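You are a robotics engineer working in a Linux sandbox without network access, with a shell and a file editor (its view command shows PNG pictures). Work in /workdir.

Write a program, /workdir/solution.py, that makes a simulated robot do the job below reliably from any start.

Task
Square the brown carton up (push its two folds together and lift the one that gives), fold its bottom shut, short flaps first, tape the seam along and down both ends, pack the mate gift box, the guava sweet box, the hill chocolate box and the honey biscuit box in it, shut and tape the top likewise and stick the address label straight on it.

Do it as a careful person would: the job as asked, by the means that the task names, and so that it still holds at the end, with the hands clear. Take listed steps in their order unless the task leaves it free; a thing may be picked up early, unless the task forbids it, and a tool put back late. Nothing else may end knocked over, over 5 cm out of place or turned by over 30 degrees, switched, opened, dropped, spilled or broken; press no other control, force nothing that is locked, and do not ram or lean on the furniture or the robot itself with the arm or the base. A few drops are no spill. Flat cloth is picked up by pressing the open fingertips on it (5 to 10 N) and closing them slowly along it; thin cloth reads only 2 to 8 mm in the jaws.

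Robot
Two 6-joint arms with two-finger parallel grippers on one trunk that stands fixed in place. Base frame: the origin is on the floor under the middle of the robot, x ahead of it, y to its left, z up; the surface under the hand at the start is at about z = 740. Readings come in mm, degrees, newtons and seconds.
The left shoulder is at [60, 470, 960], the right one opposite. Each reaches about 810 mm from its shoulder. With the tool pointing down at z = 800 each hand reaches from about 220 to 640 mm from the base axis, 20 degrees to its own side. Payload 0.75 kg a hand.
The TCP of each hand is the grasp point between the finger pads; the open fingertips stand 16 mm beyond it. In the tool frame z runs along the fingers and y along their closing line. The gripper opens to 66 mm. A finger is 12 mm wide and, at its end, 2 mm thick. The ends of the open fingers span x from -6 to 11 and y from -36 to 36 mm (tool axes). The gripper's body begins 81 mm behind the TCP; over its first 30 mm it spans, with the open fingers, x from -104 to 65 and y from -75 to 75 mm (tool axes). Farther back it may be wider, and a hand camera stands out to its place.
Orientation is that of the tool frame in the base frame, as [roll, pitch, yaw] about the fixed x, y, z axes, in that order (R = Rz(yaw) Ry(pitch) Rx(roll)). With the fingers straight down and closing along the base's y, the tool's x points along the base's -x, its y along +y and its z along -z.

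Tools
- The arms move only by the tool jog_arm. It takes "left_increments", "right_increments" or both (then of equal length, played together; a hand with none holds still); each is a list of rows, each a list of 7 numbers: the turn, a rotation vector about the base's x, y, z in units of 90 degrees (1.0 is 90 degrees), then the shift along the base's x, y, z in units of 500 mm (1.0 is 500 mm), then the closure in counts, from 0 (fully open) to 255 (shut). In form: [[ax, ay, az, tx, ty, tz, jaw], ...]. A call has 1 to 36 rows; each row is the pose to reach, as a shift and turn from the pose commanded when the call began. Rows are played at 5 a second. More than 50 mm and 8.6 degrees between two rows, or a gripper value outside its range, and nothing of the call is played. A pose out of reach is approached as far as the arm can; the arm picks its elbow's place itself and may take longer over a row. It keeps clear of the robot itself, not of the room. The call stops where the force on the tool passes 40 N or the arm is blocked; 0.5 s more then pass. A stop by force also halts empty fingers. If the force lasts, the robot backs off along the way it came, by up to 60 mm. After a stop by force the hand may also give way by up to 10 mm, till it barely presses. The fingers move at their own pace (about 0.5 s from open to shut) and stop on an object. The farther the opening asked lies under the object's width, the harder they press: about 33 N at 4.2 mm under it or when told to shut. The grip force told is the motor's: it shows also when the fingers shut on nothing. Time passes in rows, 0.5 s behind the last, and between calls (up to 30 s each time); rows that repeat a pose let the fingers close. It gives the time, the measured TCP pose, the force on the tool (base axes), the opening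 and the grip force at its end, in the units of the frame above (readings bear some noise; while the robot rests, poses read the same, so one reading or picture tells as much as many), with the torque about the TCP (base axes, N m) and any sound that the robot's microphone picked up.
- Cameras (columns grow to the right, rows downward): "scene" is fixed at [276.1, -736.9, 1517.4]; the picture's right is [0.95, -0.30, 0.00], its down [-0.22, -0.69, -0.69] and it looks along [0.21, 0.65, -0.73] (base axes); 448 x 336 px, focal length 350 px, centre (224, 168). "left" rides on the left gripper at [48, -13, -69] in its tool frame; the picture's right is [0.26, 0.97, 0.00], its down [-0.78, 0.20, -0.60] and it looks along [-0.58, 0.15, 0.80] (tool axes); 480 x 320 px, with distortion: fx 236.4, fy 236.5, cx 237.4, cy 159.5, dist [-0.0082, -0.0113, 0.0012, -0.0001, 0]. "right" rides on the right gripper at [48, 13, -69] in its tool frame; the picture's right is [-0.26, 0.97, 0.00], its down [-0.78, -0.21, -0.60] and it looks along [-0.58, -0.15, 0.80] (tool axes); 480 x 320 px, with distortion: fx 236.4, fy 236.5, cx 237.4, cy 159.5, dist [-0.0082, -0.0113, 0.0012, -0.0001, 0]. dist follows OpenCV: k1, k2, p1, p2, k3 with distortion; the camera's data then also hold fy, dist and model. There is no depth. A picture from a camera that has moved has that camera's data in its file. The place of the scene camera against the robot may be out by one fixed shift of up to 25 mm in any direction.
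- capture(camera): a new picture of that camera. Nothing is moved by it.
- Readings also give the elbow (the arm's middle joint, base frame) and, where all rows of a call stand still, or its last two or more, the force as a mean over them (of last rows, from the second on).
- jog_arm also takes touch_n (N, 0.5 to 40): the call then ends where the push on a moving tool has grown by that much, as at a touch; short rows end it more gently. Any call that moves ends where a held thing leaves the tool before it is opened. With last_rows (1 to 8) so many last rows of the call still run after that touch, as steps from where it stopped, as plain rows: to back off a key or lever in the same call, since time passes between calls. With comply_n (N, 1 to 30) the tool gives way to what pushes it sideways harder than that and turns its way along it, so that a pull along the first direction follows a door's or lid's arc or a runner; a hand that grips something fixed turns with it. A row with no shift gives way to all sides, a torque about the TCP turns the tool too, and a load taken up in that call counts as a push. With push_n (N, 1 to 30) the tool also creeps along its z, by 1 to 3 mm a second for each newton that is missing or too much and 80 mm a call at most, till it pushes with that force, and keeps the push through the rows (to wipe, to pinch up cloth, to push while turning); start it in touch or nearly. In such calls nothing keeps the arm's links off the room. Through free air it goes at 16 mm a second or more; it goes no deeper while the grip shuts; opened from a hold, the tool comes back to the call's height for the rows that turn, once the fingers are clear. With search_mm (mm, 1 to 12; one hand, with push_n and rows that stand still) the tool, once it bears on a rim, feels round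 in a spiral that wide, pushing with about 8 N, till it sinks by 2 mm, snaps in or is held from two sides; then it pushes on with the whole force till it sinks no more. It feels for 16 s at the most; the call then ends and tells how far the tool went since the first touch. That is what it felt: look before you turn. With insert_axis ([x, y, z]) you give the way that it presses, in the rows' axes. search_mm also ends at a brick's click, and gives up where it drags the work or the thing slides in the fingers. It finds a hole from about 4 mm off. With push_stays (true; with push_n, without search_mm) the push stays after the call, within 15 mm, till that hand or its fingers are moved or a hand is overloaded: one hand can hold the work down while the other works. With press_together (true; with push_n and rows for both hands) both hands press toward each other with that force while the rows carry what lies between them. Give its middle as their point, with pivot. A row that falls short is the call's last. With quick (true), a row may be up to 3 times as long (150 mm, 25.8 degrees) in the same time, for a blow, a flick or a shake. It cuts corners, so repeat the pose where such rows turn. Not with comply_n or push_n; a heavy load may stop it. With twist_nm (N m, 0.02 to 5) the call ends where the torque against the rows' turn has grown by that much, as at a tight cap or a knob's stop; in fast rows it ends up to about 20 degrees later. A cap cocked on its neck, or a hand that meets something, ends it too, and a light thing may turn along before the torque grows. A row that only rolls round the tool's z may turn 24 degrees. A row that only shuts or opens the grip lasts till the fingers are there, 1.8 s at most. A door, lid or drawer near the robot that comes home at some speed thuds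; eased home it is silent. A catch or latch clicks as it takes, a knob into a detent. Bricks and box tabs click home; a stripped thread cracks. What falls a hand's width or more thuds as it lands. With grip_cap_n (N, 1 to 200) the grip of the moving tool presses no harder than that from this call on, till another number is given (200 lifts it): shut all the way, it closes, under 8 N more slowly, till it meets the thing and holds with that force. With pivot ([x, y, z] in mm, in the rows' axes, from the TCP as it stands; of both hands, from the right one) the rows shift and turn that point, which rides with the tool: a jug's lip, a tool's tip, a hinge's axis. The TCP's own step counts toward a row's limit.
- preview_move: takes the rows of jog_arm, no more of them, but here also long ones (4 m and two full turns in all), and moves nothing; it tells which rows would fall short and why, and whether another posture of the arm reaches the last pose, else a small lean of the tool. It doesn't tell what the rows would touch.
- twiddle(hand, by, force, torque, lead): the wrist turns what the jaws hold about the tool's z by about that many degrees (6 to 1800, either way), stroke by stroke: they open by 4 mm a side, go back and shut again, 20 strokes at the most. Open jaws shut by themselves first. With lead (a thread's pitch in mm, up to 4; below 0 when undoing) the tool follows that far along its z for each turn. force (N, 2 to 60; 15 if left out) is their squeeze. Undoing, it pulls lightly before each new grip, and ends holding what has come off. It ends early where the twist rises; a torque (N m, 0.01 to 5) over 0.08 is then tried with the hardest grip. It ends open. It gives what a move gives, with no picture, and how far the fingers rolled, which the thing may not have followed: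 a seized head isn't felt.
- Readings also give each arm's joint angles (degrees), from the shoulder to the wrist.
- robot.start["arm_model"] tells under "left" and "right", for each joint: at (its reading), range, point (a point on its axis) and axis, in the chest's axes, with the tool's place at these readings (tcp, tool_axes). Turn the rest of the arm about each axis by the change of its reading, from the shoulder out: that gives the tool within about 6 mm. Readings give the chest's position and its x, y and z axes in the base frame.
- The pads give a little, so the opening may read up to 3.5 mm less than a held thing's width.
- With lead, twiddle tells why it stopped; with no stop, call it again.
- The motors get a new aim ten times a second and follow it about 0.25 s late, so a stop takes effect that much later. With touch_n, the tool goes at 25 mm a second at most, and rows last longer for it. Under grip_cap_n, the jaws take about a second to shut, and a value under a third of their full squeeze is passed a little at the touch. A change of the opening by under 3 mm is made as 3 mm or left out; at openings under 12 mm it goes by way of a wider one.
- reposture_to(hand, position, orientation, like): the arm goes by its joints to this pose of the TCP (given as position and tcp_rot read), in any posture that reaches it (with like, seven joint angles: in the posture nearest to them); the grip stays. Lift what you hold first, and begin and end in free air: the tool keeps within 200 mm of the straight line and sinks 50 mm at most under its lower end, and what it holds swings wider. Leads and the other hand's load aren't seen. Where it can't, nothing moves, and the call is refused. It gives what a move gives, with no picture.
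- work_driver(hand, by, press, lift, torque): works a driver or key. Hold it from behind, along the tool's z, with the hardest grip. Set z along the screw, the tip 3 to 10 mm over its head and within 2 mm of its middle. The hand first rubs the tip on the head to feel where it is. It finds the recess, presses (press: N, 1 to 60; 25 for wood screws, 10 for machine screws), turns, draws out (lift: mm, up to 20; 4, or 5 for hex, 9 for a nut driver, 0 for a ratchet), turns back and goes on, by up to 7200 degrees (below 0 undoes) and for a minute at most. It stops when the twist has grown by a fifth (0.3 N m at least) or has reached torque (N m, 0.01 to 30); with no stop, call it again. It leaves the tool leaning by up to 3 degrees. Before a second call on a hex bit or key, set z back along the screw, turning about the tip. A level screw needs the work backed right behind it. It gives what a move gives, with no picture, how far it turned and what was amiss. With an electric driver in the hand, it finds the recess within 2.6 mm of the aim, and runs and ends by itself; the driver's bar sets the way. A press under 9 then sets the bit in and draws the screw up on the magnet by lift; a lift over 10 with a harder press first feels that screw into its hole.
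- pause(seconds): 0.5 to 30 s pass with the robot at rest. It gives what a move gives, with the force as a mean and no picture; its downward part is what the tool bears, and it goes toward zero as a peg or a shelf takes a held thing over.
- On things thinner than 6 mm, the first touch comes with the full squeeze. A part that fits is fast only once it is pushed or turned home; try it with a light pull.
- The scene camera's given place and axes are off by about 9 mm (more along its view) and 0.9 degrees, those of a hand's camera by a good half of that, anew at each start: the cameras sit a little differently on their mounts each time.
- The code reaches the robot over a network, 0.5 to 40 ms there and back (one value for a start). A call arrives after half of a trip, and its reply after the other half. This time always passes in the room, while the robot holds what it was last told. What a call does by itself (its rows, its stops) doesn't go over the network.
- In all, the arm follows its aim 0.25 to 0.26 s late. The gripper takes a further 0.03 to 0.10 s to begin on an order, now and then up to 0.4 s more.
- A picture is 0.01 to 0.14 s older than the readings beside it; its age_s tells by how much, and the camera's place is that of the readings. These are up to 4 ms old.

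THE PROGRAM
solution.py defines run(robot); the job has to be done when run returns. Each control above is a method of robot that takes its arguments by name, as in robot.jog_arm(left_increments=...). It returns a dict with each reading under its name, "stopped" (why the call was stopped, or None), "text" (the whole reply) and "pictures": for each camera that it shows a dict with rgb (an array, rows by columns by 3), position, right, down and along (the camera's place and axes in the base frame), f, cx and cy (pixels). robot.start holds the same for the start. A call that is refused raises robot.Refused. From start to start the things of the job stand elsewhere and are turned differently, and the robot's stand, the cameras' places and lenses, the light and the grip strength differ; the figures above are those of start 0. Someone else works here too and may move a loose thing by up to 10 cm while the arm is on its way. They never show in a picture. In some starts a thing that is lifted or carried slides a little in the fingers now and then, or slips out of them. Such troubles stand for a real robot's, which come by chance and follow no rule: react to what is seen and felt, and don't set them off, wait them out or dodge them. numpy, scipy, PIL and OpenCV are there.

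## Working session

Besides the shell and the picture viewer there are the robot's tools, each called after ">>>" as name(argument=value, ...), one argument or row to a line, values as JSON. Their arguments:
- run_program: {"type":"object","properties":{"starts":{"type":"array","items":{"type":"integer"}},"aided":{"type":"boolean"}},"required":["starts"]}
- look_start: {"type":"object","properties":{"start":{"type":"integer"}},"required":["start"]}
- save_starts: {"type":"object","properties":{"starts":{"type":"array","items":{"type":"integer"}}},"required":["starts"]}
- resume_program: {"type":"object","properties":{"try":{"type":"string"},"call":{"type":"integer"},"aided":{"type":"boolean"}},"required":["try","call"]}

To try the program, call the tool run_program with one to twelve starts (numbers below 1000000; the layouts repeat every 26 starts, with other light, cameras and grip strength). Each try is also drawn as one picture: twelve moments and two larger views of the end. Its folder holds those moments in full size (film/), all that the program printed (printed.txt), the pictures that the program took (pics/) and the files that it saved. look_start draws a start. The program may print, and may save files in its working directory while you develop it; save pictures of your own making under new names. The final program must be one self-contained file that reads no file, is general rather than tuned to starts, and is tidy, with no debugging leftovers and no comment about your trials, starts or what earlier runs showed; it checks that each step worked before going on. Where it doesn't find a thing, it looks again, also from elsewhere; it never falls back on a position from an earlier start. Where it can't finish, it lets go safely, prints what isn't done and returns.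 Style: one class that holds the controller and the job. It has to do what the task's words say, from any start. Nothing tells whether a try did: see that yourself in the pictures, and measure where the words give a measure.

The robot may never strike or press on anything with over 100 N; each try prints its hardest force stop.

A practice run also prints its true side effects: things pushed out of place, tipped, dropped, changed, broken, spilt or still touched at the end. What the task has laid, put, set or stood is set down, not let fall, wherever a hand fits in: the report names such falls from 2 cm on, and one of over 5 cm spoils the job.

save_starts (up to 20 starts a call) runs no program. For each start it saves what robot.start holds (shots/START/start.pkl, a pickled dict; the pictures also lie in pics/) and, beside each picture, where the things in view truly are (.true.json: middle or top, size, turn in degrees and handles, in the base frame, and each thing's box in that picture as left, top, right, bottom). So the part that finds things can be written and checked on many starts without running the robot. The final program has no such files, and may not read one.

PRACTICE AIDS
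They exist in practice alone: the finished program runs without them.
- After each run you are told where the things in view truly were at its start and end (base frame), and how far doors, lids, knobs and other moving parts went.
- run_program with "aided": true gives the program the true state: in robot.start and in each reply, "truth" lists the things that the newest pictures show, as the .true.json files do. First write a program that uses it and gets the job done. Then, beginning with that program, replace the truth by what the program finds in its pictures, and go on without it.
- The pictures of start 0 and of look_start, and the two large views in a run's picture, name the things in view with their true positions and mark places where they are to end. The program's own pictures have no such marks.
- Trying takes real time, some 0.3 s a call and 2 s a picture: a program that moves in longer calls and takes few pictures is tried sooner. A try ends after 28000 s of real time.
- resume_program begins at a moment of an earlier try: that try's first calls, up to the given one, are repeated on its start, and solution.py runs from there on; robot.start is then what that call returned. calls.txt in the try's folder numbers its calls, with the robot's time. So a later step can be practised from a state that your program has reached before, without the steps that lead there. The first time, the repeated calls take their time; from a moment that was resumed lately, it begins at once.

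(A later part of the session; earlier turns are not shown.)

View /workdir/view/a.png

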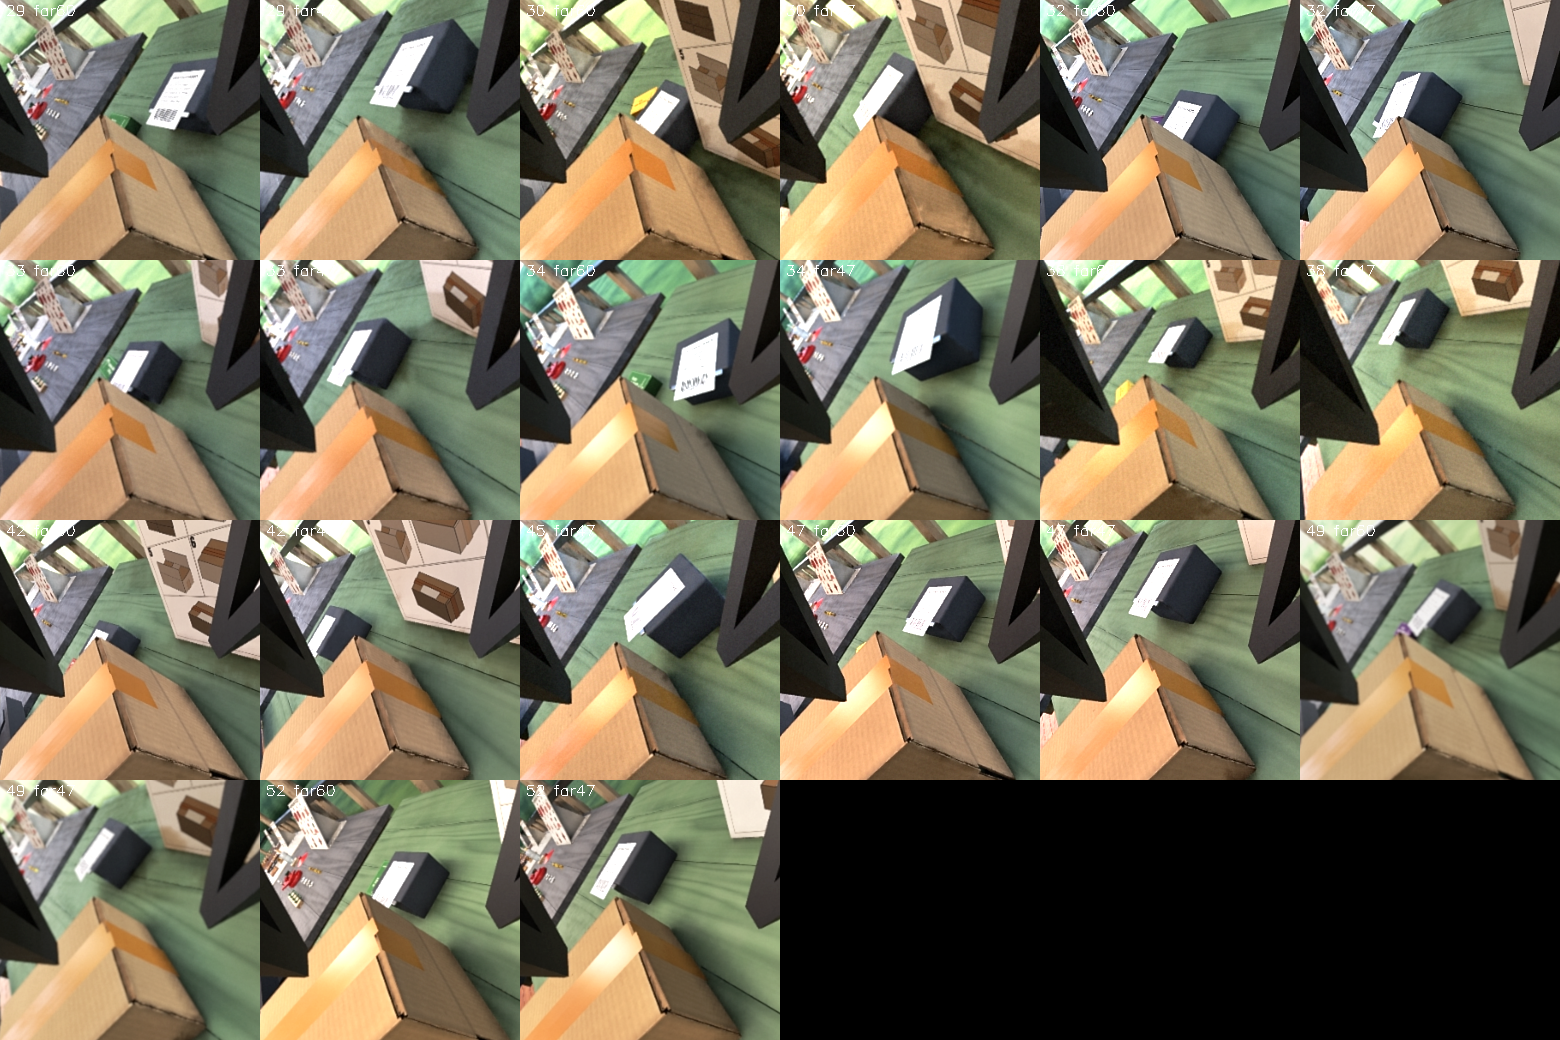

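>>> run_program(
  starts=[27,45,53,54,57,61,62,65,66,67,69,70],
  aided=true,
)

```text
start 27: the program ran to its end; ended at 598 s after 368 calls; force stops 1, the hardest at 40 N; side effects: none; picture: runs/106_start27/film.png
truly, at the start (base frame, mm): mate gift box middle [477.0, 21.0, 760.0], turned -14.0 degrees; brown carton inside top [284.0, -176.0, 828.0], turned -99.0 degrees; guava sweet box middle [274.0, 159.0, 757.0], turned 28.0 degrees; hill chocolate box middle [513.0, 188.0, 753.0], turned 13.0 degrees; honey biscuit box middle [391.0, 173.0, 760.0], turned -62.0 degrees; address label middle [603.0, 21.0, 815.0], turned -103.0 degrees; brown carton left wall middle [334.0, -148.0, 749.0], turned to 2.0 degrees (shut 90.0, open 0.0); brown carton left bottom flap middle [245.0, -134.0, 749.0], turned to 0.0 degrees (shut 90.0, open 0.0); brown carton front bottom flap middle [236.0, -169.0, 742.0], turned to 0.0 degrees (shut 90.0, open 0.0); brown carton left top flap middle [423.0, -162.0, 749.0], turned to 0.0 degrees (shut 90.0, open 0.0); brown carton front top flap middle [421.0, -197.0, 742.0], turned to 0.0 degrees (shut 90.0, open 0.0); brown carton back wall middle [303.0, -351.0, 752.0], turned to 178.0 degrees (shut 90.0, open 0.0); brown carton back bottom flap middle [210.0, -336.0, 752.0], turned to 0.0 degrees (shut 90.0, open 0.0); green perch middle [365.0, 870.0, 761.0], turned 0.0 degrees; brown carton back top flap middle [396.0, -365.0, 752.0], turned to 0.0 degrees (shut 90.0, open 0.0); green perch middle [365.0, 940.0, 761.0], turned 0.0 degrees
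truly, at the end (base frame, mm): brown carton middle [412.0, 0.0, 792.0], turned -22.0 degrees; address label middle [398.0, -36.0, 845.0], turned -111.0 degrees; brown carton back top flap middle [370.0, -123.0, 843.0], turned to 90.1 degrees (shut 90.0, open 0.0); brown carton back wall middle [354.0, -163.0, 792.0], turned to 92.2 degrees (shut 90.0, open 0.0); brown carton front top flap middle [396.0, -40.0, 843.0], turned to 90.2 degrees (shut 90.0, open 0.0); brown carton left top flap middle [310.0, -51.0, 839.0], turned to 89.9 degrees (shut 90.0, open 0.0); brown carton right top flap middle [455.0, -112.0, 839.0], turned to 89.9 degrees (shut 90.0, open 0.0); brown carton left wall middle [269.0, -36.0, 792.0], turned to 87.8 degrees (shut 90.0, open 0.0); brown carton right wall middle [496.0, -126.0, 792.0], turned to 87.8 degrees (shut 90.0, open 0.0)
truly, parts that move: brown carton left wall turns from 90 (shut) to 0 (open) degrees: 2 at the start, 2 to 135 on the way, 87.8 at the end; brown carton left bottom flap turns from 90 (shut) to 0 (open) degrees: 0 at the start, -0.5 to 105.8 on the way, 89.7 at the end; brown carton front bottom flap turns from 90 (shut) to 0 (open) degrees: 0 at the start, -4.9 to 90 on the way, 90 at the end; brown carton left top flap turns from 90 (shut) to 0 (open) degrees: 0 at the start, 0 to 99.6 on the way, 89.9 at the end; brown carton front top flap turns from 90 (shut) to 0 (open) degrees: 0 at the start, 0 to 90.3 on the way, 90.2 at the end; brown carton back wall turns from 90 (shut) to 0 (open) degrees: 178 at the start, 45 to 178 on the way, 92.2 at the end; brown carton back bottom flap turns from 90 (shut) to 0 (open) degrees: 0 at the start, -4.5 to 90.3 on the way, 90 at the end; brown carton back top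 flap turns from 90 (shut) to 0 (open) degrees: 0 at the start, -1.7 to 90.1 on the way, 90.1 at the end
== step 0 find the things: call 0, sim 0, wall 0
== step 1 make room: call 15, sim 12, wall 40
== step 2 square the carton up: call 42, sim 53, wall 120
== step 3 stand it up: call 100, sim 128, wall 326
== step 4 fold the short bottom flaps: call 111, sim 149, wall 374
== step 5 fold the long bottom flaps: call 124, sim 166, wall 418
== step 6 tape the bottom: call 135, sim 193, wall 502
== step 7 turn it over: call 191, sim 301, wall 902
== step 8 pack the boxes: call 223, sim 343, wall 1087
== step 9 fold the short top flaps: call 272, sim 418, wall 1316
== step 10 fold the long top flaps: call 285, sim 434, wall 1391
== step 11 tape the top: call 296, sim 460, wall 1526
== step 12 stick the label on: call 343, sim 556, wall 1935
== end: call 368, sim 597, wall 2093 {'jog_arm': 1970, 'capture': 77, 'reposture_to': 15}

start 45: the program ran to its end; ended at 607 s after 388 calls; force stops 0; side effects: none; picture: runs/106_start45/film.png
truly, at the start (base frame, mm): brown carton middle [408.0, -221.0, 742.0], turned -66.0 degrees; mate gift box middle [266.0, 100.0, 760.0], turned 93.0 degrees; brown carton inside top [368.0, -239.0, 828.0], turned -66.0 degrees; guava sweet box middle [317.0, -18.0, 757.0], turned 32.0 degrees; hill chocolate box middle [373.0, 202.0, 753.0], turned 66.0 degrees; honey biscuit box middle [446.0, -2.0, 760.0], turned -9.0 degrees; address label middle [594.0, -27.0, 815.0], turned -120.0 degrees; brown carton front bottom flap middle [323.0, -260.0, 742.0], turned to 0.0 degrees (shut 90.0, open 0.0); brown carton left bottom flap middle [312.0, -226.0, 749.0], turned to 0.0 degrees (shut 90.0, open 0.0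); brown carton back bottom flap middle [393.0, -414.0, 752.0], turned to 0.0 degrees (shut 90.0, open 0.0); brown carton left wall middle [394.0, -189.0, 749.0], turned to 2.0 degrees (shut 90.0, open 0.0); brown carton back wall middle [478.0, -376.0, 752.0], turned to 178.0 degrees (shut 90.0, open 0.0); brown carton front top flap middle [494.0, -182.0, 742.0], turned to 0.0 degrees (shut 90.0, open 0.0); brown carton left top flap middle [476.0, -152.0, 749.0], turned to 0.0 degrees (shut 90.0, open 0.0); brown carton back top flap middle [564.0, -337.0, 752.0], turned to 0.0 degrees (shut 90.0, open 0.0); red tape gun middle [467.0, -588.0, 769.0], turned 25.0 degrees
truly, at the end (base frame, mm): brown carton middle [416.0, -4.0, 792.0], turned -25.0 degrees; address label middle [400.0, -42.0, 845.0], turned -115.0 degrees; brown carton back top flap middle [367.0, -125.0, 843.0], turned to 90.2 degrees (shut 90.0, open 0.0); brown carton back wall middle [349.0, -164.0, 792.0], turned to 92.2 degrees (shut 90.0, open 0.0); brown carton right top flap middle [453.0, -119.0, 839.0], turned to 90.0 degrees (shut 90.0, open 0.0); brown carton front top flap middle [398.0, -43.0, 843.0], turned to 90.3 degrees (shut 90.0, open 0.0); brown carton left top flap middle [312.0, -50.0, 839.0], turned to 90.0 degrees (shut 90.0, open 0.0); brown carton left wall middle [272.0, -33.0, 792.0], turned to 87.8 degrees (shut 90.0, open 0.0); brown carton right wall middle [493.0, -136.0, 792.0], turned to 87.8 degrees (shut 90.0, open 0.0)
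truly, parts that move: brown carton front bottom flap turns from 90 (shut) to 0 (open) degrees: 0 at the start, -2.6 to 90.3 on the way, 90 at the end; brown carton left bottom flap turns from 90 (shut) to 0 (open) degrees: 0 at the start, 0 to 104.8 on the way, 89.7 at the end; brown carton back bottom flap turns from 90 (shut) to 0 (open) degrees: 0 at the start, -2.5 to 90.3 on the way, 90 at the end; brown carton left wall turns from 90 (shut) to 0 (open) degrees: 2 at the start, 2 to 135 on the way, 87.8 at the end; brown carton back wall turns from 90 (shut) to 0 (open) degrees: 178 at the start, 45 to 178 on the way, 92.2 at the end; brown carton front top flap turns from 90 (shut) to 0 (open) degrees: 0 at the start, -1.3 to 90.3 on the way, 90.3 at the end; brown carton left top flap turns from 90 (shut) to 0 (open) degrees: 0 at the start, 0 to 100.4 on the way, 90 at the end; brown carton back top flap turns from 90 (shut) to 0 (open) degrees: 0 at the start, -1.5 to 90.3 on the way, 90.2 at the end
== step 0 find the things: call 0, sim 0, wall 0
== step 1 make room: call 15, sim 10, wall 33
== step 2 square the carton up: call 74, sim 82, wall 175
== step 3 stand it up: call 118, sim 143, wall 352
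== step 4 fold the short bottom flaps: call 130, sim 164, wall 402
== step 5 fold the long bottom flaps: call 143, sim 180, wall 442
== step 6 tape the bottom: call 154, sim 206, wall 512
== step 7 turn it over: call 203, sim 308, wall 886
== step 8 pack the boxes: call 235, sim 348, wall 1045
== step 9 fold the short top flaps: call 293, sim 432, wall 1298
== step 10 fold the long top flaps: call 306, sim 448, wall 1370
== step 11 tape the top: call 317, sim 474, wall 1504
== step 12 stick the label on: call 363, sim 569, wall 1908
== end: call 388, sim 607, wall 2067 {'jog_arm': 1949, 'capture': 69, 'reposture_to': 16}

start 53: the program ran to its end; ended at 596 s after 380 calls; force stops 2, the hardest at 43 N; side effects: none; picture: runs/106_start53/film.png
truly, at the start (base frame, mm): brown carton middle [329.0, -183.0, 742.0], turned -99.0 degrees; mate gift box middle [477.0, 21.0, 760.0], turned -14.0 degrees; brown carton inside top [284.0, -176.0, 828.0], turned -99.0 degrees; guava sweet box middle [274.0, 159.0, 757.0], turned 28.0 degrees; hill chocolate box middle [513.0, 188.0, 753.0], turned 13.0 degrees; honey biscuit box middle [391.0, 173.0, 760.0], turned -62.0 degrees; address label middle [603.0, 21.0, 815.0], turned -103.0 degrees; brown carton left wall middle [334.0, -148.0, 749.0], turned to 2.0 degrees (shut 90.0, open 0.0); brown carton left top flap middle [423.0, -162.0, 749.0], turned to 0.0 degrees (shut 90.0, open 0.0); brown carton front top flap middle [421.0, -197.0, 742.0], turned to 0.0 degrees (shut 90.0, open 0.0); brown carton left bottom flap middle [245.0, -134.0, 749.0], turned to 0.0 degrees (shut 90.0, open 0.0); brown carton front bottom flap middle [236.0, -169.0, 742.0], turned to 0.0 degrees (shut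 90.0, open 0.0); brown carton back wall middle [303.0, -351.0, 752.0], turned to 178.0 degrees (shut 90.0, open 0.0); brown carton back top flap middle [396.0, -365.0, 752.0], turned to 0.0 degrees (shut 90.0, open 0.0); brown carton back bottom flap middle [210.0, -336.0, 752.0], turned to 0.0 degrees (shut 90.0, open 0.0); brown carton right wall middle [297.0, -386.0, 745.0], turned to 2.0 degrees (shut 90.0, open 0.0)
truly, at the end (base frame, mm): brown carton middle [428.0, -3.0, 792.0], turned -22.0 degrees; address label middle [603.0, 21.0, 815.0], turned -103.0 degrees; brown carton back top flap middle [379.0, -122.0, 848.0], turned to 90.0 degrees (shut 90.0, open 0.0); brown carton back wall middle [363.0, -164.0, 798.0], turned to 89.7 degrees (shut 90.0, open 0.0); brown carton front top flap middle [413.0, -42.0, 844.0], turned to 90.2 degrees (shut 90.0, open 0.0); brown carton left top flap middle [323.0, -53.0, 842.0], turned to 90.0 degrees (shut 90.0, open 0.0); brown carton right top flap middle [469.0, -111.0, 842.0], turned to 90.0 degrees (shut 90.0, open 0.0); red tape gun middle [358.0, -577.0, 789.0], turned 76.0 degrees; brown carton left wall middle [282.0, -39.0, 795.0], turned to 90.3 degrees (shut 90.0, open 0.0); brown carton right wall middle [509.0, -129.0, 795.0], turned to 90.3 degrees (shut 90.0, open 0.0)
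truly, parts that move: brown carton left wall turns from 90 (shut) to 0 (open) degrees: 2 at the start, 2 to 135 on the way, 90.3 at the end; brown carton left top flap turns from 90 (shut) to 0 (open) degrees: 0 at the start, -0.3 to 101.6 on the way, 90 at the end; brown carton front top flap turns from 90 (shut) to 0 (open) degrees: 0 at the start, -2.5 to 90.3 on the way, 90.2 at the end; brown carton left bottom flap turns from 90 (shut) to 0 (open) degrees: 0 at the start, 0 to 104.4 on the way, 89.6 at the end; brown carton front bottom flap turns from 90 (shut) to 0 (open) degrees: 0 at the start, 0 to 88 on the way, 88 at the end; brown carton back wall turns from 90 (shut) to 0 (open) degrees: 178 at the start, 45 to 178 on the way, 89.7 at the end; brown carton back top flap turns from 90 (shut) to 0 (open) degrees: 0 at the start, -0.9 to 90 on the way, 90 at the end; brown carton back bottom flap turns from 90 (shut) to 0 (open) degrees: 0 at the start, -3.2 to 88 on the way, 88 at the end
== step 0 find the things: call 0, sim 0, wall 0
== step 1 make room: call 15, sim 10, wall 40
== step 2 square the carton up: call 44, sim 54, wall 127
== step 3 stand it up: call 103, sim 129, wall 333
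== step 4 fold the short bottom flaps: call 115, sim 152, wall 384
== step 5 fold the long bottom flaps: call 128, sim 168, wall 422
== step 6 tape the bottom: call 139, sim 194, wall 492
== step 7 turn it over: call 212, sim 332, wall 960
== step 8 pack the boxes: call 244, sim 372, wall 1143
== step 9 fold the short top flaps: call 296, sim 448, wall 1381
== step 10 fold the long top flaps: call 309, sim 465, wall 1459
== step 11 tape the top: call 327, sim 500, wall 1613
FAILED at call 379 ting(LEFT))
    ~~~~~~~~~~~~~~^^^^^^^^^^^^^^^^^^^^^^^^^^^^^^^^^^^^^^^^^^^^^^^^^^^^^^^^^^^^^^^^^^
  File "/workdir/job.py", line 1530, in bring_gun
    self.take_gun()
    ~~~~~~~~~~~~~^^
  File "/workdir/job.py", line 1505, in take_gun
    if not self.see_gun(handy):
           ~~~~~~~~~~~~^^^^^^^
  File "/workdir/job.py", line 1441, in see_gun
    self.search(RIGHT, 'tape gun', lambda views: self.seek_gun(views, self.cells[..., 1] < 0), before)
    ~~~~~~~~~~~^^^^^^^^^^^^^^^^^^^^^^^^^^^^^^^^^^^^^^^^^^^^^^^^^^^^^^^^^^^^^^^^^^^^^^^^^^^^^^^^^^^^^^^
  File "/workdir/job.py", line 853, in search
    raise RuntimeError(f'the {what} is not to be seen')
RuntimeError: the tape gun is not to be seen

start 54: the program ran to its end; ended at 589 s after 372 calls; force stops 0; side effects: none; picture: runs/106_start54/film.png
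truly, at the start (base frame, mm): mate gift box middle [314.0, 30.0, 760.0], turned -4.0 degrees; brown carton inside top [326.0, -229.0, 828.0], turned -58.0 degrees; guava sweet box middle [356.0, 133.0, 757.0], turned -132.0 degrees; hill chocolate box middle [485.0, 151.0, 753.0], turned 78.0 degrees; honey biscuit box middle [498.0, -6.0, 760.0], turned 7.0 degrees; address label middle [615.0, -40.0, 815.0], turned -74.0 degrees; brown carton back wall middle [454.0, -349.0, 752.0], turned to 178.0 degrees (shut 90.0, open 0.0); brown carton back bottom flap middle [374.0, -399.0, 752.0], turned to 0.0 degrees (shut 90.0, open 0.0); brown carton back top flap middle [533.0, -299.0, 752.0], turned to 0.0 degrees (shut 90.0, open 0.0); brown carton front bottom flap middle [284.0, -255.0, 742.0], turned to 0.0 degrees (shut 90.0, open 0.0); brown carton left top flap middle [421.0, -127.0, 749.0], turned to 0.0 degrees (shut 90.0, open 0.0); brown carton left wall middle [345.0, -175.0, 749.0], turned to 2.0 degrees (shut 90.0, open 0.0); brown carton left bottom flap middle [269.0, -223.0, 749.0], turned to 0.0 degrees (shut 90.0, open 0.0); brown carton front top flap middle [443.0, -155.0, 742.0], turned to 0.0 degrees (shut 90.0, open 0.0); label feeder middle [640.0, -33.0, 777.0], turned -74.0 degrees; red tape gun middle [476.0, -634.0, 769.0], turned -12.0 degrees
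truly, at the end (base frame, mm): brown carton middle [430.0, -5.0, 792.0], turned -21.0 degrees; address label middle [413.0, -43.0, 845.0], turned -111.0 degrees; brown carton back top flap middle [389.0, -129.0, 843.0], turned to 90.2 degrees (shut 90.0, open 0.0); brown carton back wall middle [374.0, -170.0, 792.0], turned to 91.9 degrees (shut 90.0, open 0.0); brown carton front top flap middle [415.0, -46.0, 843.0], turned to 90.2 degrees (shut 90.0, open 0.0); brown carton left top flap middle [329.0, -59.0, 839.0], turned to 90.0 degrees (shut 90.0, open 0.0); brown carton right top flap middle [475.0, -117.0, 839.0], turned to 90.0 degrees (shut 90.0, open 0.0); brown carton left wall middle [288.0, -45.0, 792.0], turned to 88.1 degrees (shut 90.0, open 0.0); brown carton right wall middle [516.0, -131.0, 792.0], turned to 88.1 degrees (shut 90.0, open 0.0)
truly, parts that move: brown carton back wall turns from 90 (shut) to 0 (open) degrees: 178 at the start, 45 to 178 on the way, 91.9 at the end; brown carton back bottom flap turns from 90 (shut) to 0 (open) degrees: 0 at the start, -3.7 to 90.3 on the way, 90 at the end; brown carton back top flap turns from 90 (shut) to 0 (open) degrees: 0 at the start, -1 to 90.3 on the way, 90.2 at the end; brown carton front bottom flap turns from 90 (shut) to 0 (open) degrees: 0 at the start, -3.7 to 90.3 on the way, 90 at the end; brown carton left top flap turns from 90 (shut) to 0 (open) degrees: 0 at the start, -2.1 to 101.4 on the way, 90 at the end; brown carton left wall turns from 90 (shut) to 0 (open) degrees: 2 at the start, 2 to 135 on the way, 88.1 at the end; brown carton left bottom flap turns from 90 (shut) to 0 (open) degrees: 0 at the start, -0.5 to 106.2 on the way, 89.7 at the end; brown carton front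 top flap turns from 90 (shut) to 0 (open) degrees: 0 at the start, -1.1 to 90.3 on the way, 90.2 at the end
== step 0 find the things: call 0, sim 0, wall 0
== step 1 make room: call 15, sim 10, wall 40
== step 2 square the carton up: call 54, sim 63, wall 144
== step 3 stand it up: call 107, sim 134, wall 341
== step 4 fold the short bottom flaps: call 117, sim 154, wall 386
== step 5 fold the long bottom flaps: call 130, sim 171, wall 427
== step 6 tape the bottom: call 141, sim 197, wall 496
== step 7 turn it over: call 189, sim 295, wall 864
== step 8 pack the boxes: call 221, sim 336, wall 1023
== step 9 fold the short top flaps: call 275, sim 412, wall 1259
== step 10 fold the long top flaps: call 288, sim 427, wall 1333
== step 11 tape the top: call 299, sim 454, wall 1466
== step 12 stick the label on: call 346, sim 549, wall 1864
== end: call 372, sim 589, wall 2030 {'jog_arm': 1918, 'capture': 64, 'reposture_to': 15}

start 57: the program ran to its end; ended at 526 s after 321 calls; force stops 0; side effects: none; picture: runs/106_start57/film.png
truly, at the start (base frame, mm): brown carton middle [379.0, -136.0, 742.0], turned -87.0 degrees; mate gift box middle [461.0, 54.0, 760.0], turned 5.0 degrees; brown carton inside top [335.0, -138.0, 828.0], turned -87.0 degrees; guava sweet box middle [477.0, 296.0, 757.0], turned -6.0 degrees; hill chocolate box middle [331.0, 128.0, 753.0], turned 149.0 degrees; honey biscuit box middle [307.0, 262.0, 760.0], turned 112.0 degrees; address label middle [641.0, 112.0, 815.0], turned -60.0 degrees; brown carton left wall middle [378.0, -101.0, 749.0], turned to 2.0 degrees (shut 90.0, open 0.0); brown carton left bottom flap middle [288.0, -105.0, 749.0], turned to 0.0 degrees (shut 90.0, open 0.0); brown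 carton front bottom flap middle [286.0, -140.0, 742.0], turned to 0.0 degrees (shut 90.0, open 0.0); brown carton left top flap middle [468.0, -97.0, 749.0], turned to 0.0 degrees (shut 90.0, open 0.0); brown carton front top flap middle [473.0, -132.0, 742.0], turned to 0.0 degrees (shut 90.0, open 0.0); brown carton back wall middle [387.0, -306.0, 752.0], turned to 178.0 degrees (shut 90.0, open 0.0); brown carton back bottom flap middle [293.0, -310.0, 752.0], turned to 0.0 degrees (shut 90.0, open 0.0); brown carton back top flap middle [481.0, -302.0, 752.0], turned to 0.0 degrees (shut 90.0, open 0.0); label feeder middle [663.0, 125.0, 777.0], turned -60.0 degrees
truly, at the end (base frame, mm): brown carton middle [407.0, 4.0, 792.0], turned -20.0 degrees; address label middle [390.0, -36.0, 845.0], turned -111.0 degrees; brown carton back top flap middle [368.0, -121.0, 843.0], turned to 90.2 degrees (shut 90.0, open 0.0); brown carton back wall middle [353.0, -161.0, 792.0], turned to 92.2 degrees (shut 90.0, open 0.0); brown carton front top flap middle [392.0, -37.0, 843.0], turned to 90.3 degrees (shut 90.0, open 0.0); brown carton right top flap middle [454.0, -107.0, 839.0], turned to 90.0 degrees (shut 90.0, open 0.0); brown carton left top flap middle [307.0, -50.0, 839.0], turned to 90.0 degrees (shut 90.0, open 0.0); brown carton left wall middle [266.0, -37.0, 792.0], turned to 87.8 degrees (shut 90.0, open 0.0); brown carton right wall middle [495.0, -121.0, 792.0], turned to 87.8 degrees (shut 90.0, open 0.0); red tape gun middle [444.0, -564.0, 769.0], turned 19.0 degrees
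truly, parts that move: brown carton left wall turns from 90 (shut) to 0 (open) degrees: 2 at the start, 2 to 135 on the way, 87.8 at the end; brown carton left bottom flap turns from 90 (shut) to 0 (open) degrees: 0 at the start, 0 to 107.6 on the way, 89.7 at the end; brown carton front bottom flap turns from 90 (shut) to 0 (open) degrees: 0 at the start, -5.8 to 90.3 on the way, 90 at the end; brown carton left top flap turns from 90 (shut) to 0 (open) degrees: 0 at the start, -0.8 to 101.1 on the way, 90 at the end; brown carton front top flap turns from 90 (shut) to 0 (open) degrees: 0 at the start, -1.1 to 90.3 on the way, 90.3 at the end; brown carton back wall turns from 90 (shut) to 0 (open) degrees: 178 at the start, 45 to 178 on the way, 92.2 at the end; brown carton back bottom flap turns from 90 (shut) to 0 (open) degrees: 0 at the start, -5.6 to 90.3 on the way, 90 at the end; brown carton back top flap turns from 90 (shut) to 0 (open) degrees: 0 at the start, -1 to 90.3 on the way, 90.2 at the end
== step 0 find the things: call 0, sim 0, wall 0
== step 1 make room: call 15, sim 11, wall 33
== step 2 square the carton up: call 33, sim 39, wall 91
== step 3 stand it up: call 57, sim 74, wall 186
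== step 4 fold the short bottom flaps: call 69, sim 96, wall 262
== step 5 fold the long bottom flaps: call 82, sim 112, wall 312
== step 6 tape the bottom: call 92, sim 137, wall 377
== step 7 turn it over: call 141, sim 236, wall 685
== step 8 pack the boxes: call 173, sim 276, wall 853
== step 9 fold the short top flaps: call 224, sim 350, wall 1052
== step 10 fold the long top flaps: call 237, sim 366, wall 1123
== step 11 tape the top: call 248, sim 393, wall 1255
== step 12 stick the label on: call 294, sim 485, wall 1655
== end: call 321, sim 526, wall 1814 {'jog_arm': 1714, 'capture': 55, 'reposture_to': 13}

start 61: the program ran to its end; ended at 618 s after 395 calls; force stops 0; side effects: none; picture: runs/106_start61/film.png
truly, at the start (base frame, mm): brown carton middle [395.0, -171.0, 742.0], turned -76.0 degrees; mate gift box middle [264.0, 30.0, 760.0], turned 23.0 degrees; brown carton inside top [352.0, -182.0, 828.0], turned -76.0 degrees; guava sweet box middle [378.0, 274.0, 757.0], turned -16.0 degrees; hill chocolate box middle [397.0, 36.0, 753.0], turned 12.0 degrees; honey biscuit box middle [369.0, 173.0, 760.0], turned -35.0 degrees; address label middle [549.0, 110.0, 815.0], turned -85.0 degrees; brown carton left bottom flap middle [300.0, -158.0, 749.0], turned to 0.0 degrees (shut 90.0, open 0.0); brown carton left wall middle [387.0, -137.0, 749.0], turned to 2.0 degrees (shut 90.0, open 0.0); brown carton front bottom flap middle [304.0, -193.0, 742.0], turned to 0.0 degrees (shut 90.0, open 0.0); brown carton back wall middle [435.0, -337.0, 752.0], turned to 178.0 degrees (shut 90.0, open 0.0); brown carton back bottom flap middle [344.0, -359.0, 752.0], turned to 0.0 degrees (shut 90.0, open 0.0); brown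 carton left top flap middle [474.0, -116.0, 749.0], turned to 0.0 degrees (shut 90.0, open 0.0); brown carton front top flap middle [486.0, -149.0, 742.0], turned to 0.0 degrees (shut 90.0, open 0.0); brown carton back top flap middle [526.0, -314.0, 752.0], turned to 0.0 degrees (shut 90.0, open 0.0); label feeder middle [575.0, 112.0, 777.0], turned -85.0 degrees
truly, at the end (base frame, mm): brown carton middle [440.0, -10.0, 792.0], turned -22.0 degrees; address label middle [424.0, -46.0, 845.0], turned -112.0 degrees; brown carton back top flap middle [396.0, -133.0, 843.0], turned to 90.2 degrees (shut 90.0, open 0.0); brown carton back wall middle [380.0, -172.0, 792.0], turned to 92.2 degrees (shut 90.0, open 0.0); brown carton left top flap middle [338.0, -60.0, 839.0], turned to 90.0 degrees (shut 90.0, open 0.0); brown carton front top flap middle [423.0, -49.0, 843.0], turned to 90.3 degrees (shut 90.0, open 0.0); brown carton right top flap middle [482.0, -122.0, 839.0], turned to 90.0 degrees (shut 90.0, open 0.0); brown carton left wall middle [297.0, -45.0, 792.0], turned to 87.8 degrees (shut 90.0, open 0.0); red tape gun middle [410.0, -559.0, 769.0], turned 23.0 degrees; brown carton right wall middle [522.0, -138.0, 792.0], turned to 87.8 degrees (shut 90.0, open 0.0); label feeder middle [575.0, 112.0, 777.0], turned -85.0 degrees
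truly, parts that move: brown carton left bottom flap turns from 90 (shut) to 0 (open) degrees: 0 at the start, -0.4 to 104.2 on the way, 89.7 at the end; brown carton left wall turns from 90 (shut) to 0 (open) degrees: 2 at the start, 2 to 135 on the way, 87.8 at the end; brown carton front bottom flap turns from 90 (shut) to 0 (open) degrees: 0 at the start, -4.6 to 90.3 on the way, 90 at the end; brown carton back wall turns from 90 (shut) to 0 (open) degrees: 178 at the start, 45 to 178 on the way, 92.2 at the end; brown carton back bottom flap turns from 90 (shut) to 0 (open) degrees: 0 at the start, -4.1 to 90.2 on the way, 90 at the end; brown carton left top flap turns from 90 (shut) to 0 (open) degrees: 0 at the start, -1.5 to 101.5 on the way, 90 at the end; brown carton front top flap turns from 90 (shut) to 0 (open) degrees: 0 at the start, -0.1 to 90.3 on the way, 90.3 at the end; brown carton back top flap turns from 90 (shut) to 0 (open) degrees: 0 at the start, -4.3 to 90.3 on the way, 90.2 at the end
== step 0 find the things: call 0, sim 0, wall 0
== step 1 make room: call 15, sim 11, wall 41
== step 2 square the carton up: call 42, sim 50, wall 117
== step 3 stand it up: call 125, sim 153, wall 385
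== step 4 fold the short bottom flaps: call 136, sim 174, wall 432
== step 5 fold the long bottom flaps: call 149, sim 191, wall 479
== step 6 tape the bottom: call 160, sim 218, wall 571
== step 7 turn it over: call 208, sim 315, wall 934
== step 8 pack the boxes: call 240, sim 356, wall 1117
== step 9 fold the short top flaps: call 301, sim 444, wall 1376
== step 10 fold the long top flaps: call 314, sim 460, wall 1453
== step 11 tape the top: call 325, sim 487, wall 1586
== step 12 stick the label on: call 370, sim 579, wall 1986
== end: call 395, sim 618, wall 2145 {'jog_arm': 2012, 'capture': 79, 'reposture_to': 13}

start 62: the program ran to its end; ended at 623 s after 393 calls; force stops 0; side effects: none; picture: runs/106_start62/film.png
truly, at the start (base frame, mm): brown carton middle [377.0, -176.0, 742.0], turned -60.0 degrees; mate gift box middle [276.0, 67.0, 760.0], turned 119.0 degrees; brown carton inside top [338.0, -198.0, 828.0], turned -60.0 degrees; guava sweet box middle [387.0, 202.0, 757.0], turned 169.0 degrees; hill chocolate box middle [590.0, -94.0, 753.0], turned -45.0 degrees; honey biscuit box middle [415.0, 88.0, 760.0], turned -10.0 degrees; address label middle [577.0, 72.0, 815.0], turned -71.0 degrees; brown carton left wall middle [359.0, -145.0, 749.0], turned to 2.0 degrees (shut 90.0, open 0.0); brown carton left bottom flap middle [281.0, -190.0, 749.0], turned to 0.0 degrees (shut 90.0, open 0.0); brown carton front bottom flap middle [295.0, -223.0, 742.0], turned to 0.0 degrees (shut 90.0, open 0.0); brown carton left top flap middle [437.0, -101.0, 749.0], turned to 0.0 degrees (shut 90.0, open 0.0); brown carton front top flap middle [458.0, -129.0, 742.0], turned to 0.0 degrees (shut 90.0, open 0.0);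 brown carton back wall middle [461.0, -323.0, 752.0], turned to 178.0 degrees (shut 90.0, open 0.0); brown carton back bottom flap middle [379.0, -370.0, 752.0], turned to 0.0 degrees (shut 90.0, open 0.0); brown carton back top flap middle [542.0, -277.0, 752.0], turned to 0.0 degrees (shut 90.0, open 0.0); label feeder middle [602.0, 81.0, 777.0], turned -71.0 degrees
truly, at the end (base frame, mm): brown carton middle [442.0, -20.0, 792.0], turned -24.0 degrees; address label middle [422.0, -59.0, 845.0], turned -113.0 degrees; brown carton back top flap middle [394.0, -141.0, 843.0], turned to 90.2 degrees (shut 90.0, open 0.0); brown carton back wall middle [377.0, -180.0, 792.0], turned to 91.9 degrees (shut 90.0, open 0.0); brown carton right top flap middle [481.0, -133.0, 839.0], turned to 89.9 degrees (shut 90.0, open 0.0); brown carton left top flap middle [338.0, -67.0, 839.0], turned to 89.9 degrees (shut 90.0, open 0.0); brown carton front top flap middle [425.0, -59.0, 843.0], turned to 90.1 degrees (shut 90.0, open 0.0); brown carton left wall middle [298.0, -51.0, 792.0], turned to 88.1 degrees (shut 90.0, open 0.0); brown carton right wall middle [521.0, -149.0, 792.0], turned to 88.1 degrees (shut 90.0, open 0.0)
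truly, parts that move: brown carton left wall turns from 90 (shut) to 0 (open) degrees: 2 at the start, 2 to 135 on the way, 88.1 at the end; brown carton left bottom flap turns from 90 (shut) to 0 (open) degrees: 0 at the start, -1.1 to 98.9 on the way, 89.7 at the end; brown carton front bottom flap turns from 90 (shut) to 0 (open) degrees: 0 at the start, -3.7 to 90.3 on the way, 90 at the end; brown carton left top flap turns from 90 (shut) to 0 (open) degrees: 0 at the start, -0.1 to 101 on the way, 89.9 at the end; brown carton front top flap turns from 90 (shut) to 0 (open) degrees: 0 at the start, -0.3 to 90.1 on the way, 90.1 at the end; brown carton back wall turns from 90 (shut) to 0 (open) degrees: 178 at the start, 45 to 178 on the way, 91.9 at the end; brown carton back bottom flap turns from 90 (shut) to 0 (open) degrees: 0 at the start, -3.5 to 90.3 on the way, 90 at the end; brown carton back top flap turns from 90 (shut) to 0 (open) degrees: 0 at the start, -1.4 to 90.3 on the way, 90.2 at the end
== step 0 find the things: call 0, sim 0, wall 0
== step 1 make room: call 15, sim 10, wall 37
== step 2 square the carton up: call 65, sim 82, wall 196
== step 3 stand it up: call 125, sim 162, wall 385
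== step 4 fold the short bottom flaps: call 136, sim 183, wall 432
== step 5 fold the long bottom flaps: call 149, sim 199, wall 483
== step 6 tape the bottom: call 160, sim 226, wall 579
== step 7 turn it over: call 216, sim 334, wall 946
== step 8 pack the boxes: call 248, sim 375, wall 1130
== step 9 fold the short top flaps: call 296, sim 447, wall 1353
== step 10 fold the long top flaps: call 309, sim 463, wall 1426
== step 11 tape the top: call 320, sim 489, wall 1545
== step 12 stick the label on: call 366, sim 583, wall 1919
== end: call 393, sim 623, wall 2079 {'jog_arm': 1964, 'capture': 66, 'reposture_to': 14}

start 65: the program ran to its end; ended at 509 s after 311 calls; force stops 0; side effects: none; picture: runs/106_start65/film.png
truly, at the start (base frame, mm): brown carton middle [417.0, -67.0, 742.0], turned -90.0 degrees; mate gift box middle [360.0, 134.0, 760.0], turned 50.0 degrees; brown carton inside top [372.0, -67.0, 828.0], turned -90.0 degrees; guava sweet box middle [309.0, 264.0, 757.0], turned -138.0 degrees; hill chocolate box middle [490.0, 172.0, 753.0], turned -16.0 degrees; honey biscuit box middle [434.0, 314.0, 760.0], turned -30.0 degrees; address label middle [613.0, 115.0, 815.0], turned -76.0 degrees; brown carton left bottom flap middle [327.0, -31.0, 749.0], turned to 0.0 degrees (shut 90.0, open 0.0); brown carton front bottom flap middle [323.0, -66.0, 742.0], turned to 0.0 degrees (shut 90.0, open 0.0); brown carton left wall middle [417.0, -32.0, 749.0], turned to 2.0 degrees (shut 90.0, open 0.0); brown carton back bottom flap middle [322.0, -236.0, 752.0], turned to 0.0 degrees (shut 90.0, open 0.0); brown carton back wall middle [416.0, -237.0, 752.0], turned to 178.0 degrees (shut 90.0, open 0.0); brown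 carton left top flap middle [507.0, -32.0, 749.0], turned to 0.0 degrees (shut 90.0, open 0.0); brown carton front top flap middle [510.0, -68.0, 742.0], turned to 0.0 degrees (shut 90.0, open 0.0); brown carton back top flap middle [509.0, -237.0, 752.0], turned to 0.0 degrees (shut 90.0, open 0.0); label feeder middle [638.0, 121.0, 777.0], turned -76.0 degrees
truly, at the end (base frame, mm): brown carton middle [419.0, -9.0, 792.0], turned -21.0 degrees; address label middle [403.0, -49.0, 846.0], turned -111.0 degrees; brown carton back top flap middle [379.0, -134.0, 843.0], turned to 90.2 degrees (shut 90.0, open 0.0); brown carton back wall middle [364.0, -174.0, 792.0], turned to 92.2 degrees (shut 90.0, open 0.0); brown carton front top flap middle [404.0, -50.0, 843.0], turned to 90.2 degrees (shut 90.0, open 0.0); brown carton left top flap middle [319.0, -62.0, 839.0], turned to 90.0 degrees (shut 90.0, open 0.0); brown carton right top flap middle [465.0, -121.0, 839.0], turned to 90.0 degrees (shut 90.0, open 0.0); red tape gun middle [463.0, -455.0, 769.0], turned 36.0 degrees; brown carton left wall middle [278.0, -49.0, 792.0], turned to 87.8 degrees (shut 90.0, open 0.0); brown carton right wall middle [506.0, -135.0, 792.0], turned to 87.8 degrees (shut 90.0, open 0.0)
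truly, parts that move: brown carton left bottom flap turns from 90 (shut) to 0 (open) degrees: 0 at the start, 0 to 99.3 on the way, 89.7 at the end; brown carton front bottom flap turns from 90 (shut) to 0 (open) degrees: 0 at the start, -4.4 to 90.3 on the way, 90 at the end; brown carton left wall turns from 90 (shut) to 0 (open) degrees: 2 at the start, 2 to 135 on the way, 87.8 at the end; brown carton back bottom flap turns from 90 (shut) to 0 (open) degrees: 0 at the start, -4.2 to 90.3 on the way, 90 at the end; brown carton back wall turns from 90 (shut) to 0 (open) degrees: 178 at the start, 45 to 178 on the way, 92.2 at the end; brown carton left top flap turns from 90 (shut) to 0 (open) degrees: 0 at the start, -1.8 to 101.3 on the way, 90 at the end; brown carton front top flap turns from 90 (shut) to 0 (open) degrees: 0 at the start, 0 to 90.3 on the way, 90.2 at the end; brown carton back top flap turns from 90 (shut) to 0 (open) degrees: 0 at the start, -1.5 to 90.3 on the way, 90.2 at the end
== step 0 find the things: call 0, sim 0, wall 0
== step 1 make room: call 15, sim 10, wall 32
== step 2 square the carton up: call 24, sim 26, wall 62
== step 3 stand it up: call 55, sim 70, wall 177
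== step 4 fold the short bottom flaps: call 67, sim 92, wall 257
== step 5 fold the long bottom flaps: call 80, sim 108, wall 308
== step 6 tape the bottom: call 90, sim 133, wall 373
== step 7 turn it over: call 134, sim 223, wall 638
== step 8 pack the boxes: call 166, sim 264, wall 817
== step 9 fold the short top flaps: call 217, sim 337, wall 1008
== step 10 fold the long top flaps: call 230, sim 352, wall 1078
== step 11 tape the top: call 240, sim 378, wall 1195
== step 12 stick the label on: call 284, sim 467, wall 1578
== end: call 311, sim 509, wall 1745 {'jog_arm': 1647, 'capture': 53, 'reposture_to': 15}

start 66: the program ran to its end; ended at 557 s after 342 calls; force stops 0; side effects: none; picture: runs/106_start66/film.png
truly, at the start (base frame, mm): brown carton middle [444.0, -158.0, 742.0], turned -115.0 degrees; mate gift box middle [337.0, 62.0, 760.0], turned -10.0 degrees; brown carton inside top [404.0, -139.0, 828.0], turned -115.0 degrees; guava sweet box middle [323.0, 180.0, 757.0], turned 4.0 degrees; hill chocolate box middle [464.0, 93.0, 753.0], turned -25.0 degrees; honey biscuit box middle [505.0, 211.0, 760.0], turned 21.0 degrees; address label middle [621.0, 104.0, 815.0], turned -74.0 degrees; brown carton back wall middle [373.0, -312.0, 752.0], turned to 178.0 degrees (shut 90.0, open 0.0); brown carton back top flap middle [458.0, -351.0, 752.0], turned to 0.0 degrees (shut 90.0, open 0.0); brown carton left wall middle [459.0, -126.0, 749.0], turned to 2.0 degrees (shut 90.0, open 0.0); brown carton front top flap middle [529.0, -197.0, 742.0], turned to 0.0 degrees (shut 90.0, open 0.0); brown carton left top flap middle [540.0, -164.0, 749.0], turned to 0.0 degrees (shut 90.0, open 0.0); brown carton back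 bottom flap middle [288.0, -273.0, 752.0], turned to 0.0 degrees (shut 90.0, open 0.0); brown carton front bottom flap middle [359.0, -119.0, 742.0], turned to 0.0 degrees (shut 90.0, open 0.0); brown carton left bottom flap middle [377.0, -88.0, 749.0], turned to 0.0 degrees (shut 90.0, open 0.0); red tape gun middle [477.0, -503.0, 769.0], turned 20.0 degrees
truly, at the end (base frame, mm): brown carton middle [421.0, -4.0, 792.0], turned -21.0 degrees; address label middle [409.0, -40.0, 845.0], turned -111.0 degrees; brown carton back top flap middle [380.0, -128.0, 843.0], turned to 90.2 degrees (shut 90.0, open 0.0); brown carton back wall middle [364.0, -168.0, 792.0], turned to 92.2 degrees (shut 90.0, open 0.0); brown carton front top flap middle [405.0, -44.0, 843.0], turned to 90.2 degrees (shut 90.0, open 0.0); brown carton left top flap middle [320.0, -56.0, 839.0], turned to 90.0 degrees (shut 90.0, open 0.0); brown carton right top flap middle [465.0, -116.0, 839.0], turned to 90.0 degrees (shut 90.0, open 0.0); brown carton left wall middle [279.0, -42.0, 792.0], turned to 87.8 degrees (shut 90.0, open 0.0); red tape gun middle [486.0, -509.0, 769.0], turned 18.0 degrees; brown carton right wall middle [506.0, -130.0, 792.0], turned to 87.8 degrees (shut 90.0, open 0.0)
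truly, parts that move: brown carton back wall turns from 90 (shut) to 0 (open) degrees: 178 at the start, 45 to 178 on the way, 92.2 at the end; brown carton back top flap turns from 90 (shut) to 0 (open) degrees: 0 at the start, -1.5 to 90.3 on the way, 90.2 at the end; brown carton left wall turns from 90 (shut) to 0 (open) degrees: 2 at the start, 2 to 135 on the way, 87.8 at the end; brown carton front top flap turns from 90 (shut) to 0 (open) degrees: 0 at the start, -0.5 to 90.3 on the way, 90.2 at the end; brown carton left top flap turns from 90 (shut) to 0 (open) degrees: 0 at the start, -1.4 to 101.7 on the way, 90 at the end; brown carton back bottom flap turns from 90 (shut) to 0 (open) degrees: 0 at the start, -4.2 to 90.3 on the way, 90 at the end; brown carton front bottom flap turns from 90 (shut) to 0 (open) degrees: 0 at the start, -4.3 to 90.3 on the way, 90 at the end; brown carton left bottom flap turns from 90 (shut) to 0 (open) degrees: 0 at the start, 0 to 101.4 on the way, 89.7 at the end
== step 0 find the things: call 0, sim 0, wall 0
== step 1 make room: call 15, sim 10, wall 33
== step 2 square the carton up: call 44, sim 53, wall 124
== step 3 stand it up: call 83, sim 109, wall 288
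== step 4 fold the short bottom flaps: call 93, sim 130, wall 341
== step 5 fold the long bottom flaps: call 106, sim 146, wall 382
== step 6 tape the bottom: call 117, sim 172, wall 445
== step 7 turn it over: call 163, sim 267, wall 761
== step 8 pack the boxes: call 195, sim 308, wall 929
== step 9 fold the short top flaps: call 247, sim 384, wall 1161
== step 10 fold the long top flaps: call 260, sim 400, wall 1232
== step 11 tape the top: call 271, sim 426, wall 1361
== step 12 stick the label on: call 314, sim 515, wall 1748
== end: call 342, sim 557, wall 1906 {'jog_arm': 1804, 'capture': 57, 'reposture_to': 13}

start 67: the program ran to its end; ended at 574 s after 345 calls; force stops 0; side effects: none; picture: runs/106_start67/film.png
truly, at the start (base frame, mm): brown carton middle [417.0, -163.0, 742.0], turned -95.0 degrees; mate gift box middle [382.0, 14.0, 760.0], turned -8.0 degrees; brown carton inside top [373.0, -159.0, 828.0], turned -95.0 degrees; guava sweet box middle [551.0, 219.0, 757.0], turned -10.0 degrees; hill chocolate box middle [514.0, 15.0, 753.0], turned 5.0 degrees; honey biscuit box middle [433.0, 121.0, 760.0], turned -19.0 degrees; address label middle [630.0, 72.0, 815.0], turned -95.0 degrees; brown carton left wall middle [420.0, -128.0, 749.0], turned to 2.0 degrees (shut 90.0, open 0.0); brown carton left bottom flap middle [330.0, -120.0, 749.0], turned to 0.0 degrees (shut 90.0, open 0.0); brown carton front bottom flap middle [324.0, -155.0, 742.0], turned to 0.0 degrees (shut 90.0, open 0.0); brown carton left top flap middle [510.0, -135.0, 749.0], turned to 0.0 degrees (shut 90.0, open 0.0); brown carton front top flap middle [511.0, -170.0, 742.0], turned to 0.0 degrees (shut 90.0, open 0.0); brown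 carton back wall middle [403.0, -332.0, 752.0], turned to 178.0 degrees (shut 90.0, open 0.0); brown carton back bottom flap middle [310.0, -324.0, 752.0], turned to 0.0 degrees (shut 90.0, open 0.0); brown carton back top flap middle [497.0, -340.0, 752.0], turned to 0.0 degrees (shut 90.0, open 0.0); leaflet middle [750.0, -269.0, 873.0], turned -88.0 degrees
truly, at the end (base frame, mm): brown carton middle [424.0, -9.0, 792.0], turned -23.0 degrees; address label middle [406.0, -47.0, 845.0], turned -112.0 degrees; brown carton back top flap middle [377.0, -131.0, 843.0], turned to 90.2 degrees (shut 90.0, open 0.0); brown carton back wall middle [360.0, -171.0, 792.0], turned to 92.0 degrees (shut 90.0, open 0.0); brown carton left top flap middle [320.0, -58.0, 839.0], turned to 90.0 degrees (shut 90.0, open 0.0); brown carton front top flap middle [406.0, -49.0, 843.0], turned to 90.2 degrees (shut 90.0, open 0.0); brown carton right top flap middle [464.0, -122.0, 839.0], turned to 90.0 degrees (shut 90.0, open 0.0); brown carton left wall middle [280.0, -42.0, 792.0], turned to 88.0 degrees (shut 90.0, open 0.0); brown carton right wall middle [504.0, -138.0, 792.0], turned to 88.0 degrees (shut 90.0, open 0.0)
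truly, parts that move: brown carton left wall turns from 90 (shut) to 0 (open) degrees: 2 at the start, 2 to 135 on the way, 88 at the end; brown carton left bottom flap turns from 90 (shut) to 0 (open) degrees: 0 at the start, 0 to 103.8 on the way, 89.7 at the end; brown carton front bottom flap turns from 90 (shut) to 0 (open) degrees: 0 at the start, -4.4 to 90.3 on the way, 90 at the end; brown carton left top flap turns from 90 (shut) to 0 (open) degrees: 0 at the start, -0.6 to 101.8 on the way, 90 at the end; brown carton front top flap turns from 90 (shut) to 0 (open) degrees: 0 at the start, -2.7 to 90.3 on the way, 90.2 at the end; brown carton back wall turns from 90 (shut) to 0 (open) degrees: 178 at the start, 45 to 178 on the way, 92 at the end; brown carton back bottom flap turns from 90 (shut) to 0 (open) degrees: 0 at the start, -4.1 to 90.3 on the way, 90 at the end; brown carton back top flap turns from 90 (shut) to 0 (open) degrees: 0 at the start, -1.2 to 90.3 on the way, 90.2 at the end
== step 0 find the things: call 0, sim 0, wall 0
== step 1 make room: call 15, sim 11, wall 39
== step 2 square the carton up: call 44, sim 54, wall 124
== step 3 stand it up: call 86, sim 114, wall 297
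== step 4 fold the short bottom flaps: call 98, sim 136, wall 346
== step 5 fold the long bottom flaps: call 111, sim 153, wall 387
== step 6 tape the bottom: call 121, sim 179, wall 456
== step 7 turn it over: call 168, sim 278, wall 833
== step 8 pack the boxes: call 200, sim 319, wall 1001
== step 9 fold the short top flaps: call 251, sim 395, wall 1234
== step 10 fold the long top flaps: call 264, sim 411, wall 1308
== step 11 tape the top: call 275, sim 438, wall 1442
== step 12 stick the label on: call 320, sim 533, wall 1840
== end: call 345, sim 574, wall 2005 {'jog_arm': 1885, 'capture': 71, 'reposture_to': 16}

start 69: the program ran to its end; ended at 541 s after 329 calls; force stops 0; side effects: none; picture: runs/106_start69/film.png
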